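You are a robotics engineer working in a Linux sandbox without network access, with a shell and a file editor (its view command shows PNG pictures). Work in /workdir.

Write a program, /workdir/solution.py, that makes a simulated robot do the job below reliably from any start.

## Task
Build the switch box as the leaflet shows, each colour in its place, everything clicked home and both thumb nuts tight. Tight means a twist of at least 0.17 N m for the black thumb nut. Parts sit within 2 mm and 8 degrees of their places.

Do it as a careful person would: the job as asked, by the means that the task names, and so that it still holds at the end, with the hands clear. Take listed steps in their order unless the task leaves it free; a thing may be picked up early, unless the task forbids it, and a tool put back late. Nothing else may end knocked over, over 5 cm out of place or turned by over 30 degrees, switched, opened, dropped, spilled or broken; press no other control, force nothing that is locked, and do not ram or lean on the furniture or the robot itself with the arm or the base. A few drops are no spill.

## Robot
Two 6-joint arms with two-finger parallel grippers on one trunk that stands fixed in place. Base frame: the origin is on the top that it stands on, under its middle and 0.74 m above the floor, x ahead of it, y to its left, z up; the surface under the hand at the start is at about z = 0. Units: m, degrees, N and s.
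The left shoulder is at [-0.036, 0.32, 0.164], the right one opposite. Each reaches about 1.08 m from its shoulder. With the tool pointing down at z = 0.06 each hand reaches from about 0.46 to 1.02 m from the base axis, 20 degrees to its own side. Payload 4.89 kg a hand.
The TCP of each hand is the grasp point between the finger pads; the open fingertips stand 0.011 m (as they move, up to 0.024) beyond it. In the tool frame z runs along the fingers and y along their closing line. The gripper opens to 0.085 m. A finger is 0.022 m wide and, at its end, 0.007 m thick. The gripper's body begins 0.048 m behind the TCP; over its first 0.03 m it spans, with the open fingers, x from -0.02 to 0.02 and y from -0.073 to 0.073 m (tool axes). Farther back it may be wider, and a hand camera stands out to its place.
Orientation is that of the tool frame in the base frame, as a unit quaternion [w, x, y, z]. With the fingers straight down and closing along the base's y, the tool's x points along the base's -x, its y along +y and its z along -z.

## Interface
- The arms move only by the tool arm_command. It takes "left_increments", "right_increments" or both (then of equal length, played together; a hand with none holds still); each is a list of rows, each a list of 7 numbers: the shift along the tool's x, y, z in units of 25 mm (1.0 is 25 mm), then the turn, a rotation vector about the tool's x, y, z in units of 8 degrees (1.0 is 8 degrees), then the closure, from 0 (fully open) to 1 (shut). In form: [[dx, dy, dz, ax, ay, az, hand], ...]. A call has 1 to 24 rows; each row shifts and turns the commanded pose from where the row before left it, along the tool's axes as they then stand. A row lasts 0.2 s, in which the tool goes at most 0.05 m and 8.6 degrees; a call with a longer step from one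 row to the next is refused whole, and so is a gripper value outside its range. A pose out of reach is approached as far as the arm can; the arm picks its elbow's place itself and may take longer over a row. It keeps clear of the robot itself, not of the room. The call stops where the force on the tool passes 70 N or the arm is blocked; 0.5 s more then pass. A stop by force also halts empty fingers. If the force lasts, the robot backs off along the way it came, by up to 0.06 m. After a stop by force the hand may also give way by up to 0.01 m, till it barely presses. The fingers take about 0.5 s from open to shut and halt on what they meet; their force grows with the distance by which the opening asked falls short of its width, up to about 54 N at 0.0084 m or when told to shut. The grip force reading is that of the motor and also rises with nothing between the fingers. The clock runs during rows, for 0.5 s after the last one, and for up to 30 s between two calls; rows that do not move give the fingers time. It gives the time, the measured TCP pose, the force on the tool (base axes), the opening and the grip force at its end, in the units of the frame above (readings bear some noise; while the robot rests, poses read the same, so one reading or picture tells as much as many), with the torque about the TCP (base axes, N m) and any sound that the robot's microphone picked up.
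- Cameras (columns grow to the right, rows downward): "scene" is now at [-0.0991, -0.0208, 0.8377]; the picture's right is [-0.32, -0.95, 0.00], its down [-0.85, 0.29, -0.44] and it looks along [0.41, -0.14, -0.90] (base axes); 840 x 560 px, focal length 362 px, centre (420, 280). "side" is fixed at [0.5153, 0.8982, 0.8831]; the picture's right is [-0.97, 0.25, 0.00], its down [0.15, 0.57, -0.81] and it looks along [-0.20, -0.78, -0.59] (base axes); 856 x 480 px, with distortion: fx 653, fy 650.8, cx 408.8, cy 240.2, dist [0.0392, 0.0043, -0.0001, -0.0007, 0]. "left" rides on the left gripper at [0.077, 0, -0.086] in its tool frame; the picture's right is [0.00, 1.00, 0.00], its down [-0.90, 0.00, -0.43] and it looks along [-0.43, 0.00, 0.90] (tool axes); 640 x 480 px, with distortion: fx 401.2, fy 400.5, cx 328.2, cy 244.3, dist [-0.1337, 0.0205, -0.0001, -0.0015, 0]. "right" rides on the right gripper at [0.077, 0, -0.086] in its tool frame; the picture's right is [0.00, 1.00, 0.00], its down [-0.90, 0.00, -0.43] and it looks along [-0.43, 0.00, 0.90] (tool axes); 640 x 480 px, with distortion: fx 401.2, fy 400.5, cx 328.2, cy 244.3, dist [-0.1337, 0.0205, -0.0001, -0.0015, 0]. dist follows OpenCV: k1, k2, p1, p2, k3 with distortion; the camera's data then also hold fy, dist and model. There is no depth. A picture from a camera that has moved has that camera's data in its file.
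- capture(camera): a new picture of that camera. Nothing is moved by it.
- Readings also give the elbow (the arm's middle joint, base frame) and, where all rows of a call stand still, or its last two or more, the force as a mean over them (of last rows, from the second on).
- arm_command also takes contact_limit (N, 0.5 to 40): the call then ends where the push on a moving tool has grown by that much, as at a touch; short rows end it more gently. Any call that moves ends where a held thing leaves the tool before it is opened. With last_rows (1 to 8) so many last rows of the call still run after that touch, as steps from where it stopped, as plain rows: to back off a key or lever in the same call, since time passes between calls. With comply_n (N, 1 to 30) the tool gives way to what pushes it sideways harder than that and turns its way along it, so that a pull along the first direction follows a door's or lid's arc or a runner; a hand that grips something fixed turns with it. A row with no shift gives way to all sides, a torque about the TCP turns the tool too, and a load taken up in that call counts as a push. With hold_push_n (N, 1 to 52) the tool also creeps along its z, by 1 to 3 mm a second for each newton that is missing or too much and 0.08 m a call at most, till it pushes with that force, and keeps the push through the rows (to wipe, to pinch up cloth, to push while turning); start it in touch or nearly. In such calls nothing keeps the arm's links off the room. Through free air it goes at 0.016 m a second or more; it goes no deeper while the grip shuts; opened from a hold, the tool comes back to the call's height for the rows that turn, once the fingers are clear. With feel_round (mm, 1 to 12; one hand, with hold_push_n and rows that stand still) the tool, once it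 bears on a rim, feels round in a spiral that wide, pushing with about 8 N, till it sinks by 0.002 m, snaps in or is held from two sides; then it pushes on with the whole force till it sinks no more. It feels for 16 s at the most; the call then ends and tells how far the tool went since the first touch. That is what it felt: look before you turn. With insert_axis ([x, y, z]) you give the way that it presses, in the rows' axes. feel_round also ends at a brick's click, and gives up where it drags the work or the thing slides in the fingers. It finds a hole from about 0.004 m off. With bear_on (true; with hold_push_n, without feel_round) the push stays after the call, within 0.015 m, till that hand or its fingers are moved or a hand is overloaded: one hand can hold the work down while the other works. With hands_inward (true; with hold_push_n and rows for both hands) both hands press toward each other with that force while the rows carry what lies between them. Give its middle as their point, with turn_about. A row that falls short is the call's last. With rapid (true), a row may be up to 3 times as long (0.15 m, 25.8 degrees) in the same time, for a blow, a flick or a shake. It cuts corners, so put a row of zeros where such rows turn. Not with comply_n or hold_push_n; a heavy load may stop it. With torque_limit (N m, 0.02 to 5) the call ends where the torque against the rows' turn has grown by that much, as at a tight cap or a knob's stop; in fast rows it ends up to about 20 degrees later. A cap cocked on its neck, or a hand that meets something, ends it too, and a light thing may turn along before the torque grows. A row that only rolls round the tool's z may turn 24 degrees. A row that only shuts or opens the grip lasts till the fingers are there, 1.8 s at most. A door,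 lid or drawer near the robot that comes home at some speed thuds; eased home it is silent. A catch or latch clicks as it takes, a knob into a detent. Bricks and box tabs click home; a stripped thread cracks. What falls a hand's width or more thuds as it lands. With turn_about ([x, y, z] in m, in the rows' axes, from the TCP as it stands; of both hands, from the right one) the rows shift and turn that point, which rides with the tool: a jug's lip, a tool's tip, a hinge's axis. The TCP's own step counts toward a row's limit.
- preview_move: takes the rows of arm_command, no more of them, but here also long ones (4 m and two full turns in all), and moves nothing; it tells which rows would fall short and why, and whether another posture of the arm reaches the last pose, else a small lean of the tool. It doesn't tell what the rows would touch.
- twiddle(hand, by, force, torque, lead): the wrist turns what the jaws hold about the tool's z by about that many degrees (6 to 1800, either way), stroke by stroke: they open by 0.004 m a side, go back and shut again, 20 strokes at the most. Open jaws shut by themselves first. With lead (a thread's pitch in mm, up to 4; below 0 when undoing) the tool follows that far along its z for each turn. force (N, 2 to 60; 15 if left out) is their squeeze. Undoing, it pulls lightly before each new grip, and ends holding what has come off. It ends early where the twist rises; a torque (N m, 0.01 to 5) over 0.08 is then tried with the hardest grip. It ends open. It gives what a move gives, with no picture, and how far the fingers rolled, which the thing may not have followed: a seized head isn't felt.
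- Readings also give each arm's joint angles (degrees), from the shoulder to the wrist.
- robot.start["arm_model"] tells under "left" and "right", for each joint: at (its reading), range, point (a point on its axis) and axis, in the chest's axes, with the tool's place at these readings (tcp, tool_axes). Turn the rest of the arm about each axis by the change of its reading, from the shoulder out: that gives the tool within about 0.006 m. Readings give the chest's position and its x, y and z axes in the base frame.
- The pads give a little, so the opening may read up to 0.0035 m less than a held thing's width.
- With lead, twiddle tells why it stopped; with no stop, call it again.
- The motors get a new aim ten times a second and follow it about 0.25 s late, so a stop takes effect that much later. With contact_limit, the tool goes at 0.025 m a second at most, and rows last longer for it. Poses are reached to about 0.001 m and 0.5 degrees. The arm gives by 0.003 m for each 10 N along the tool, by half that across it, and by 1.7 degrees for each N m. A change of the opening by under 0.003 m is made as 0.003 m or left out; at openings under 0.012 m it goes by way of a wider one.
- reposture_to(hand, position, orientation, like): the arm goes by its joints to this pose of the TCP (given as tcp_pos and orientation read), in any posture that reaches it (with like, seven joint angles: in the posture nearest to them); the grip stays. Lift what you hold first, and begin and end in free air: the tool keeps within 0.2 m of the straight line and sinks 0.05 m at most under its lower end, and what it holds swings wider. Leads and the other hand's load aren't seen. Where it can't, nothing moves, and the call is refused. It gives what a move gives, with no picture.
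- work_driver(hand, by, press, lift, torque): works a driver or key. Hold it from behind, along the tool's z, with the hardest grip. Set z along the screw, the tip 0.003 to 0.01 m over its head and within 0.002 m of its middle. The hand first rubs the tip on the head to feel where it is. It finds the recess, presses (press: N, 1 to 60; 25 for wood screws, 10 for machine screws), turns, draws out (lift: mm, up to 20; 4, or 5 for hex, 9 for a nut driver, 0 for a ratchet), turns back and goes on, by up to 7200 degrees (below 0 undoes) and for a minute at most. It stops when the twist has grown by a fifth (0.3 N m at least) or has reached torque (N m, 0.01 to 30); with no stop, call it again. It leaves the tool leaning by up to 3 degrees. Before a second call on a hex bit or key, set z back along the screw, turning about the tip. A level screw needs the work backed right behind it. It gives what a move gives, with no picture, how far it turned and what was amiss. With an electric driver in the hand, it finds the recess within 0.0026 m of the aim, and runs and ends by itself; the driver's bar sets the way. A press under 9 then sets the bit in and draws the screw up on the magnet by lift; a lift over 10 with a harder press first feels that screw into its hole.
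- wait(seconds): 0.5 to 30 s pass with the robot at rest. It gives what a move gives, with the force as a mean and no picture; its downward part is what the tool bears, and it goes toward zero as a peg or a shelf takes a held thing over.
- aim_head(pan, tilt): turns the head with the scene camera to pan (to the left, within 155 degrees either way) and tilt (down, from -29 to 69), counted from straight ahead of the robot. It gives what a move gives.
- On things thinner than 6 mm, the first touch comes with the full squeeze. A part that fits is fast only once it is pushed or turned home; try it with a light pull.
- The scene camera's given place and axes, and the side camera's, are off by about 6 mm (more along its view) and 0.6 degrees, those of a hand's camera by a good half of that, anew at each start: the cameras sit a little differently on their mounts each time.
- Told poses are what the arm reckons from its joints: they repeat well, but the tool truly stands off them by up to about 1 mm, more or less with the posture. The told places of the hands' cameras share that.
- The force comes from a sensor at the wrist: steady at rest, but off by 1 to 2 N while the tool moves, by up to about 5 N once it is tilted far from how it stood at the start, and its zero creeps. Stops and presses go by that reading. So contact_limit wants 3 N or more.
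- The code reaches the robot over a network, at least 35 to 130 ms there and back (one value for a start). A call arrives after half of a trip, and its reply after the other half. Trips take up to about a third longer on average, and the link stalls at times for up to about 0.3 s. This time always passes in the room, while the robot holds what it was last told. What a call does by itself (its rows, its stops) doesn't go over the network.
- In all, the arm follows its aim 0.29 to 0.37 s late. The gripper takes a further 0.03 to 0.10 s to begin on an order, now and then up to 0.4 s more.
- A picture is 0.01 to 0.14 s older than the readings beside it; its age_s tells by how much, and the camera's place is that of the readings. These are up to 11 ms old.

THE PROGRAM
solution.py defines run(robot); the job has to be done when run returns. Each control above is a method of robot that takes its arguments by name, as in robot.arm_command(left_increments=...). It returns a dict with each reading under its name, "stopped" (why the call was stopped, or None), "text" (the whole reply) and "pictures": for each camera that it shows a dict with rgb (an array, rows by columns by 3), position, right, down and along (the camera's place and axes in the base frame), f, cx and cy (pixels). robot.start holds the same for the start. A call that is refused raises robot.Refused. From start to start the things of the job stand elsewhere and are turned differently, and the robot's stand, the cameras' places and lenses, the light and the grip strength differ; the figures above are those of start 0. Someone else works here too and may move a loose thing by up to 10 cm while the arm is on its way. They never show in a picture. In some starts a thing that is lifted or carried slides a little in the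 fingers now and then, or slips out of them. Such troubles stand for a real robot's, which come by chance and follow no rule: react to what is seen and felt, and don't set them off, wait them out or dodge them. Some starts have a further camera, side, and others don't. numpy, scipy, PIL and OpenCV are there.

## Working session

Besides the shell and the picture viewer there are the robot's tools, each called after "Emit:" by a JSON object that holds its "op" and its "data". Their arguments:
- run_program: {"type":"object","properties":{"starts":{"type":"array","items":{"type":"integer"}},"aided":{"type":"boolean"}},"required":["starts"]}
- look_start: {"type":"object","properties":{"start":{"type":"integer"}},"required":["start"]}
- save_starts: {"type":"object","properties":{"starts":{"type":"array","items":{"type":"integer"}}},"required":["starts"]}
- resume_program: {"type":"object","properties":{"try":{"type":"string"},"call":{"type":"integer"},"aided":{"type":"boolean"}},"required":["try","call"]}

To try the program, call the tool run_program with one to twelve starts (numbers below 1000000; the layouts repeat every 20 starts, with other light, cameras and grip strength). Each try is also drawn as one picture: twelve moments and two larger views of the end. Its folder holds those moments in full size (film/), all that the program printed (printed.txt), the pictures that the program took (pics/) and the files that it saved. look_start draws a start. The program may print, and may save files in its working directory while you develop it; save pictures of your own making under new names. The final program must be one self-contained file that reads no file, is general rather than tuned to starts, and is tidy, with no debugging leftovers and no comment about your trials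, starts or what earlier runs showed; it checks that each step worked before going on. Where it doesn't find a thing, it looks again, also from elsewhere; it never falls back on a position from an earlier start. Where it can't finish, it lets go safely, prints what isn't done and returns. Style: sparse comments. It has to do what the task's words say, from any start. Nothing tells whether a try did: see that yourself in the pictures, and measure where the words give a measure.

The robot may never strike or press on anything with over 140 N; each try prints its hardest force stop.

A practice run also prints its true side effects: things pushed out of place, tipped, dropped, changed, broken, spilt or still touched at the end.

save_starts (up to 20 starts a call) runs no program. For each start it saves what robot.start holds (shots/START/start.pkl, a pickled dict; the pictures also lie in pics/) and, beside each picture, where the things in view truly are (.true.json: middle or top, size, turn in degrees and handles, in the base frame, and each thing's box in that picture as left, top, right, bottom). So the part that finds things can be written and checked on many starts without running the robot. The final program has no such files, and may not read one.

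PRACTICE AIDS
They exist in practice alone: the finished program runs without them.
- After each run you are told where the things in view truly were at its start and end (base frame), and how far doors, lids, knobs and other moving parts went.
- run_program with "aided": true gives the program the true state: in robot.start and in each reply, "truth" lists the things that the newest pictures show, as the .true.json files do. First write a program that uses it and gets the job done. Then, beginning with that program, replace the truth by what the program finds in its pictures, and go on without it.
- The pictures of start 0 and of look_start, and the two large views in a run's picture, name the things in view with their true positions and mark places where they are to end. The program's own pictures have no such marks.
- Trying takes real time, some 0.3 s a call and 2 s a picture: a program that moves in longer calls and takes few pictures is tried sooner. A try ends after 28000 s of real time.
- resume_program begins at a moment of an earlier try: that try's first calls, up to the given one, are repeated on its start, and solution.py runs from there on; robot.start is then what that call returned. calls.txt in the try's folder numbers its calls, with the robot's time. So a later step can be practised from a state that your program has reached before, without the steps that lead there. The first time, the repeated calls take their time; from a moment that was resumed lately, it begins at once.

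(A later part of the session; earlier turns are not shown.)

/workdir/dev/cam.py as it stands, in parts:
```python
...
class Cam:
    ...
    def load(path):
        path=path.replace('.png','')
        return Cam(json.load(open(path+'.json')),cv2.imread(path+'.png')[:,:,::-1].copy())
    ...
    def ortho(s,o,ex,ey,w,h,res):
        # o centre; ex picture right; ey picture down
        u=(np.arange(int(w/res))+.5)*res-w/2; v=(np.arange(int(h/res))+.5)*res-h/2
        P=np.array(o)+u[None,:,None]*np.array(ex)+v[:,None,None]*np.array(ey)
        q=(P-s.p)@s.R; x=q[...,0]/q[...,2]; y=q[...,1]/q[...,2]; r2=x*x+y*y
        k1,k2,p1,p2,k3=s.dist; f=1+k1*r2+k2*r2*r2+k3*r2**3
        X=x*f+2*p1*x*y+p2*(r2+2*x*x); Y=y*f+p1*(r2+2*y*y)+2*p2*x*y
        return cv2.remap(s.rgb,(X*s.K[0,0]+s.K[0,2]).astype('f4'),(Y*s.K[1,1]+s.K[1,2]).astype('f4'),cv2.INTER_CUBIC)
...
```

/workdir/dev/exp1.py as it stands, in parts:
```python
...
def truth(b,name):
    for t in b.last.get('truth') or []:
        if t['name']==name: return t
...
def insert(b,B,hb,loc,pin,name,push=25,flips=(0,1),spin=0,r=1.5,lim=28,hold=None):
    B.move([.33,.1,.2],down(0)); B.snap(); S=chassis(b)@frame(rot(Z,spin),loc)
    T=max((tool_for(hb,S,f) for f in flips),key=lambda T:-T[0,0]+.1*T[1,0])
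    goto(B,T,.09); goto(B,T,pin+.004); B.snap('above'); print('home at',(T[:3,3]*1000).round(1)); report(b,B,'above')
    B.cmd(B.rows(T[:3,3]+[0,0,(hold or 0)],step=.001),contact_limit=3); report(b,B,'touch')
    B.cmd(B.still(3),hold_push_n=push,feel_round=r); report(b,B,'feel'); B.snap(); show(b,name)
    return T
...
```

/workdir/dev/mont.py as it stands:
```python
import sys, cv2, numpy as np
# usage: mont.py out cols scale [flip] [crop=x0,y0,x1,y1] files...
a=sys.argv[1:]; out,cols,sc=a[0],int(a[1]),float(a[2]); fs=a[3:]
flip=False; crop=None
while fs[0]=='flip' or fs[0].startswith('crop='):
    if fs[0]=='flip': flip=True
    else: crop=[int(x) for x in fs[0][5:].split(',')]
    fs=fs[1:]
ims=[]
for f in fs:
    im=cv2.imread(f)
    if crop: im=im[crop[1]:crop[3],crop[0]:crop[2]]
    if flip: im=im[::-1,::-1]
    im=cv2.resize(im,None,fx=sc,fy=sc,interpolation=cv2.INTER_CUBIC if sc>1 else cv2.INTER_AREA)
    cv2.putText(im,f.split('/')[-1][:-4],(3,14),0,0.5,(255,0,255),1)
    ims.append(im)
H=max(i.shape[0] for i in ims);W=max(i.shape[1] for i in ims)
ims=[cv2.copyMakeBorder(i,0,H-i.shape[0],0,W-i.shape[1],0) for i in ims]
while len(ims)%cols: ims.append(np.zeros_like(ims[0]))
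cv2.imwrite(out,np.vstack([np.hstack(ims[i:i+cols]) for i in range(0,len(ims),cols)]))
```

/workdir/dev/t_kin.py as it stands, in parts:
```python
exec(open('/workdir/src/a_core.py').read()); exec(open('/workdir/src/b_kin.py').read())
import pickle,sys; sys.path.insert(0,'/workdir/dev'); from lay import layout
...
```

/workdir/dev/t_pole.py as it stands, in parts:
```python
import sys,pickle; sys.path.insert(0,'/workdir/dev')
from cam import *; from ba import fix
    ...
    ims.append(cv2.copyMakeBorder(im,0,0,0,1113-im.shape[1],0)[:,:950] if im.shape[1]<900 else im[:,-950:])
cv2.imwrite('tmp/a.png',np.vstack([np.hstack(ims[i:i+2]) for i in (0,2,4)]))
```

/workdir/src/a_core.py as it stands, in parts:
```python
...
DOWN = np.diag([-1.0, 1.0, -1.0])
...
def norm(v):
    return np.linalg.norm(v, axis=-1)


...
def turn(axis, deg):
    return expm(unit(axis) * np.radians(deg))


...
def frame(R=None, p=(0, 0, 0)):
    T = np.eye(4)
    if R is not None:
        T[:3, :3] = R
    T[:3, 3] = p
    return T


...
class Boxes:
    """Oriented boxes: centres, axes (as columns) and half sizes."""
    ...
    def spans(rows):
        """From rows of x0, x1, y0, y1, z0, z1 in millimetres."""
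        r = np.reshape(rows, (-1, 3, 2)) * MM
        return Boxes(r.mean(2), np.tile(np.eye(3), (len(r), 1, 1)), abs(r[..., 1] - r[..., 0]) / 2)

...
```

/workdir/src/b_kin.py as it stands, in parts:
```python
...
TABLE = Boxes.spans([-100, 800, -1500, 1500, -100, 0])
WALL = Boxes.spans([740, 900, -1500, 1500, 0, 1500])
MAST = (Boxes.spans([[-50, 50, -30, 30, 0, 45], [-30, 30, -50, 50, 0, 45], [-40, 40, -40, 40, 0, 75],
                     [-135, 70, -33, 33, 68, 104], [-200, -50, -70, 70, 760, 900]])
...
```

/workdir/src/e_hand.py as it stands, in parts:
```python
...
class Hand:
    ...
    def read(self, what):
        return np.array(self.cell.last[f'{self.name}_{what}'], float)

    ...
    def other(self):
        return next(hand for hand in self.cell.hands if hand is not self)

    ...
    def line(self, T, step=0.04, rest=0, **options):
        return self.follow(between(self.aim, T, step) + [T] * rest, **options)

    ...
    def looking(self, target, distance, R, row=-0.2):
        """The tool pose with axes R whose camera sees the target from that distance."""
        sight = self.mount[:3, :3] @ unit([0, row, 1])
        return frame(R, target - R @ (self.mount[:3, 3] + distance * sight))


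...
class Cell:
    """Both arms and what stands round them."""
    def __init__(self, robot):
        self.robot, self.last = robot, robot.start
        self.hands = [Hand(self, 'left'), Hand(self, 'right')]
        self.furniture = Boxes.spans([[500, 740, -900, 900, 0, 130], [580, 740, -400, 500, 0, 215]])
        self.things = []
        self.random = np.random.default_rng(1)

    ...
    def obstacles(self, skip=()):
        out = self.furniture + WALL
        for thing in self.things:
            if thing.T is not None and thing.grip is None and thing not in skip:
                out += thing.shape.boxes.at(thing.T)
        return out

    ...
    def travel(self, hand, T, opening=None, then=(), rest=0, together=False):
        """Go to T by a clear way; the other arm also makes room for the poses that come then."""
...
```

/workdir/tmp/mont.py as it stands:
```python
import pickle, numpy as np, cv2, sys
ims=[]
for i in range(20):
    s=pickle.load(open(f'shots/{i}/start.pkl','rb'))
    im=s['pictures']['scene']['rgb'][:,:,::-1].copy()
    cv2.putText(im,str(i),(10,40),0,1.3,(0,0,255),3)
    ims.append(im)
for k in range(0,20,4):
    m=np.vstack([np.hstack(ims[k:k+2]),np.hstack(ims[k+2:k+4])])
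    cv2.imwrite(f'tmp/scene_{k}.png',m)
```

```bash
cd /workdir; cut -c1-330 runs/015_start13/calls.txt | head -14; python3 dev/mont.py tmp/m.png 4 0.75 $(ls runs/015_start13/pics/*.png | grep -v 000_[lr])
```

```text
1 1.6 s arm_command
2 1.7 s capture
3 4.5 s arm_command
4 6.0 s arm_command
5 7.2 s arm_command
6 8.2 s arm_command
7 10.1 s arm_command
8 11.1 s arm_command
9 13.9 s arm_command
10 14.0 s capture
11 16.1 s arm_command
12 16.2 s capture
13 18.2 s arm_command
14 18.3 s capture
```

View /workdir/tmp/m.png

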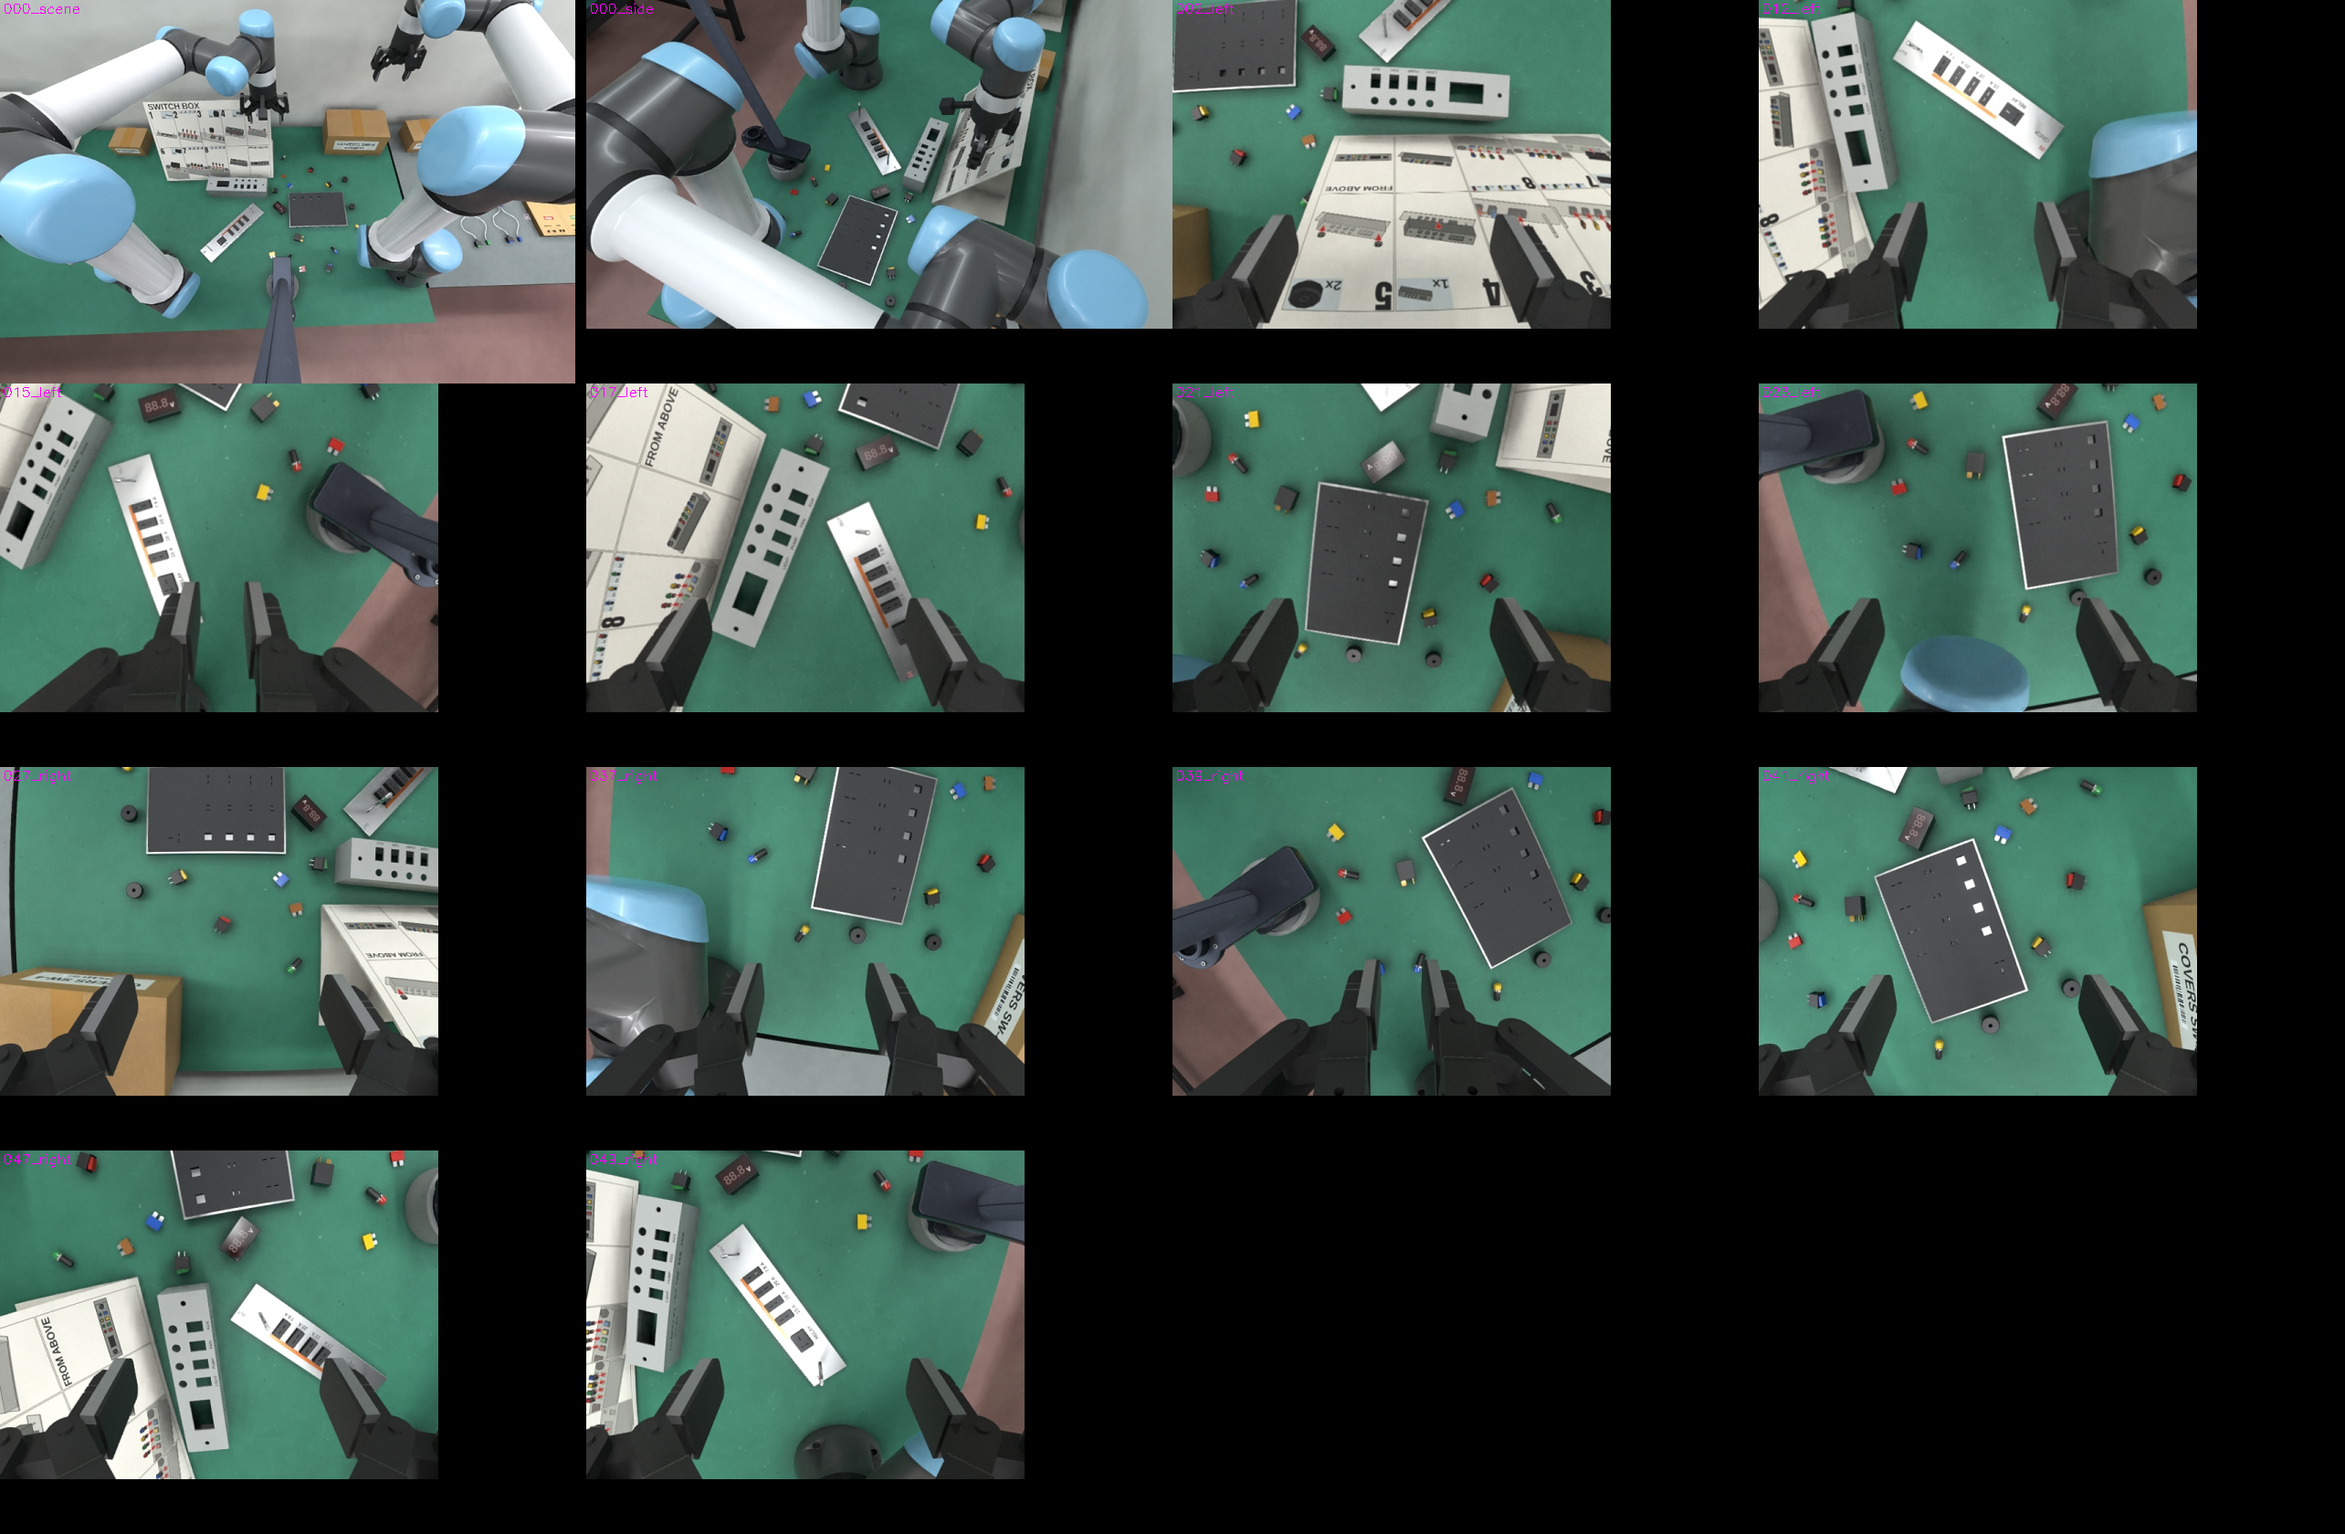

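View /workdir/runs/015_start13/film.png

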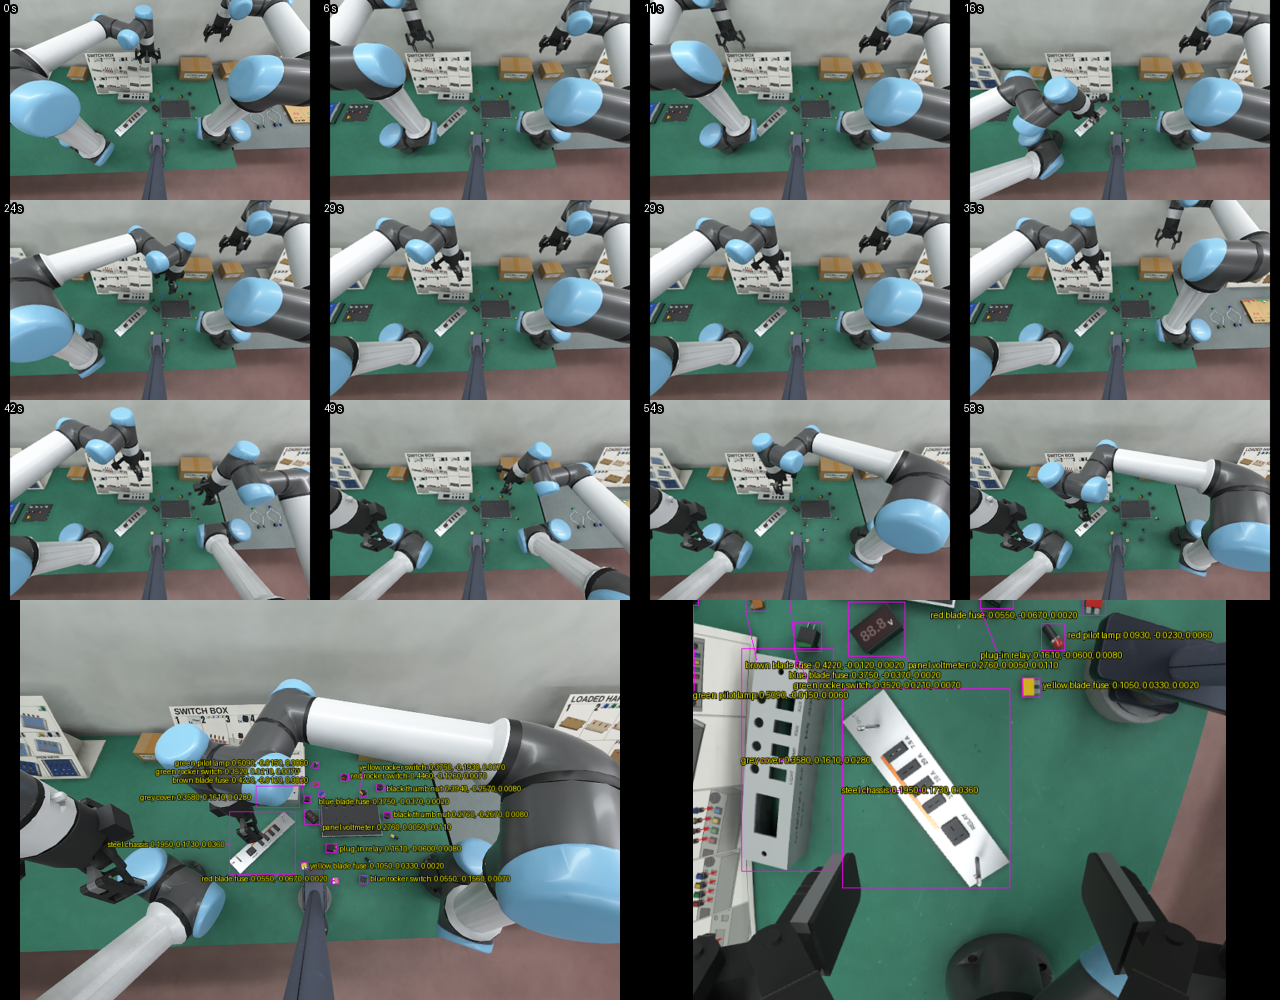

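```bash
cd /workdir; cat > dev/t_room.py <<'E'
import sys; sys.path.insert(0,'/workdir/dev')
from cam import *
ims=[]
for s in range(20):
    c=Cam.load(f'/workdir/shots/{s}/pics/000_scene'); res=.004
    im=c.ortho([.4,0,0],[0,-1,0],[-1,0,0],1.8,1.1,res)[:,:,::-1].copy()
    for x in (0,.4,.5,.6,.7,.8): 
        v=int((.95-x)/res); cv2.line(im,(0,v),(12,v),(0,0,255),1); cv2.line(im,(438,v),(450,v),(0,0,255),1)
    for x in(.5,.7): im[int((.95-x)/res),::4]=(0,0,255)
    for y in(-.5,0,.5): im[::4,int((.9-y)/res)]=(0,0,255)
    cv2.putText(im,str(s),(20,20),0,.6,(255,0,255),2); ims.append(im)
cv2.imwrite('tmp/a.png',np.vstack([np.hstack(ims[i:i+4]) for i in range(0,20,4)]))
E
python3 dev/t_room.py
```

```text
(no output)
```

View /workdir/tmp/a.png

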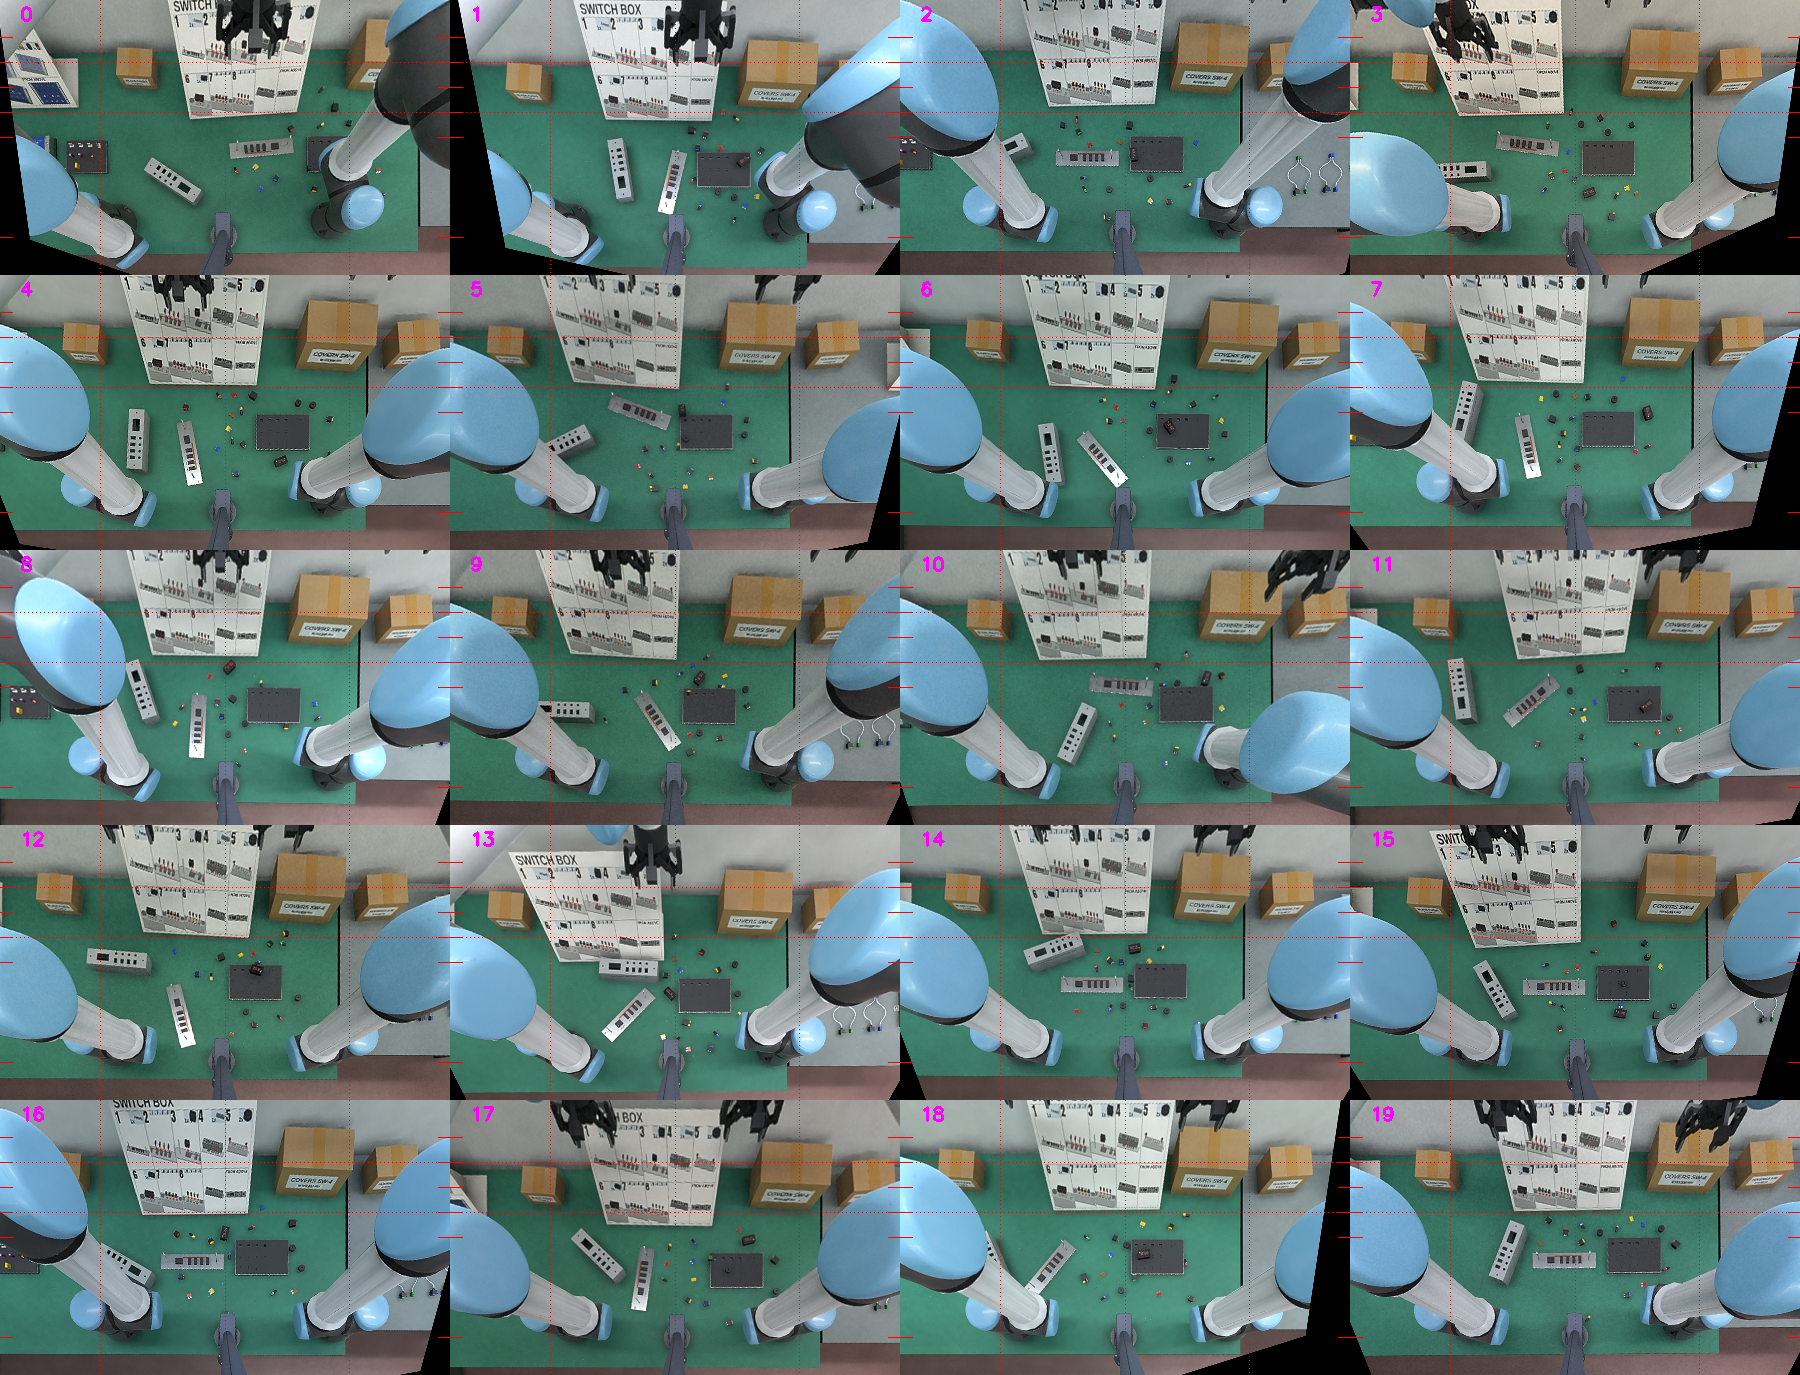

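```bash
cd /workdir; df -h /workdir /tmp | cat; python3 - <<'E'
s=open('src/e_hand.py').read()
s=s.replace("self.furniture = Boxes.spans([[500, 740, -900, 900, 0, 130], [580, 740, -400, 500, 0, 215]])","self.furniture = Boxes.spans([[400, 700, -900, 900, 0, 145], [480, 700, -400, 500, 0, 270], [660, 900, -1500, 1500, 0, 1500]])")
s=s.replace("out = self.furniture + WALL","out = self.furniture")
open('src/e_hand.py','w').write(s)
s=open('src/b_kin.py').read()
s=s.replace("WALL = Boxes.spans([740, 900, -1500, 1500, 0, 1500])\n","")
open('src/b_kin.py','w').write(s)
E
cat > dev/survey0.py <<'E'

import pickle,time
def tilted(yaw,pitch=0,roll=0): return turn(Z,yaw)@turn(X,roll)@turn(Y,pitch)@DOWN
def run(robot):
    cell=Cell(robot); LOG=[]; t0=time.time(); truth={}
    def shot(hand,tag):
        r=robot.capture(camera=hand.name); p=dict(r['pictures'][hand.name]); p['rgb']=cv2.imencode('.png',p['rgb'])[1]
        p.update(tag=tag,hand=hand.name,width=hand.width,pose=hand.pose,q=hand.joints,oq=hand.other.joints,ow=hand.other.width); LOG.append(p)
        for t in r.get('truth') or []: truth[t['name'],tuple(t['centre'])]=t
    for hand in cell.hands:
        p=hand.aim[:3,3]; hand.line(frame(hand.aim[:3,:3],(min(p[0],.52),p[1],max(p[2],.33))))
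    plan={'left':[(.42,.12,0,8,.43,.085),(.36,.38,40,5,.42,.05),(.18,.25,90,8,.40,.02),(.16,.05,105,10,.38,.085),(.36,-.08,-80,8,.42,.085),(.16,-.15,-100,10,.38,.085),(.25,-.36,-90,5,.42,.085)],
          'right':[(.35,-.58,-70,5,.43,.085),(.47,-.38,-10,8,.44,.05),(.47,-.12,0,8,.44,.085),(.22,-.25,-80,10,.40,.085),(.15,-.08,-105,10,.38,.02),(.33,.05,80,8,.42,.085)]}
    for hand in cell.hands:
        for x,y,yaw,pitch,d,w in plan[hand.name]:
            T=hand.looking(np.array([x,y,0]),d,tilted(yaw,pitch),-.15)
            try: cell.travel(hand,T,w,rest=1)
            except Trouble as e: print('trouble',hand.name,x,y,e,T[:3,3],cell.last['stopped']); continue
            shot(hand,'survey')
    cell.furniture=Boxes.spans([[470, 700, -900, 900, 0, 100], [520, 700, -400, 500, 0, 200], [680, 900, -1500, 1500, 0, 1500]])
    for t in list(truth.values()):
        c=np.array(t['centre'])
        if t['size'][0]<.1 and c[0]<.42 and (c[2]>.012 or t['tilt'] not in (0,84,87,90) ):
            hand=cell.hands[int(np.linalg.norm(c[:2]-[.06,-.42])>.36)]
            for yaw in (-60,0,60):
                try: cell.travel(hand,hand.looking(c,.21,tilted(yaw,0),-.2),.085,rest=1); shot(hand,t['name'])
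                except Trouble as e: pass
    pickle.dump(dict(views=LOG,truth=list(truth.values()),start={k:v for k,v in robot.start.items() if k!='truth'}),open('log.pkl','wb'))
E
cat src/a_core.py src/b_kin.py src/c_view.py src/e_hand.py dev/survey0.py > solution.py; python3 -c "import solution"
```

```text
Filesystem      Size  Used Avail Use% Mounted on
/dev/vda        252G  1.9G   80G   3% /
/dev/vda        252G  1.9G   80G   3% /
```

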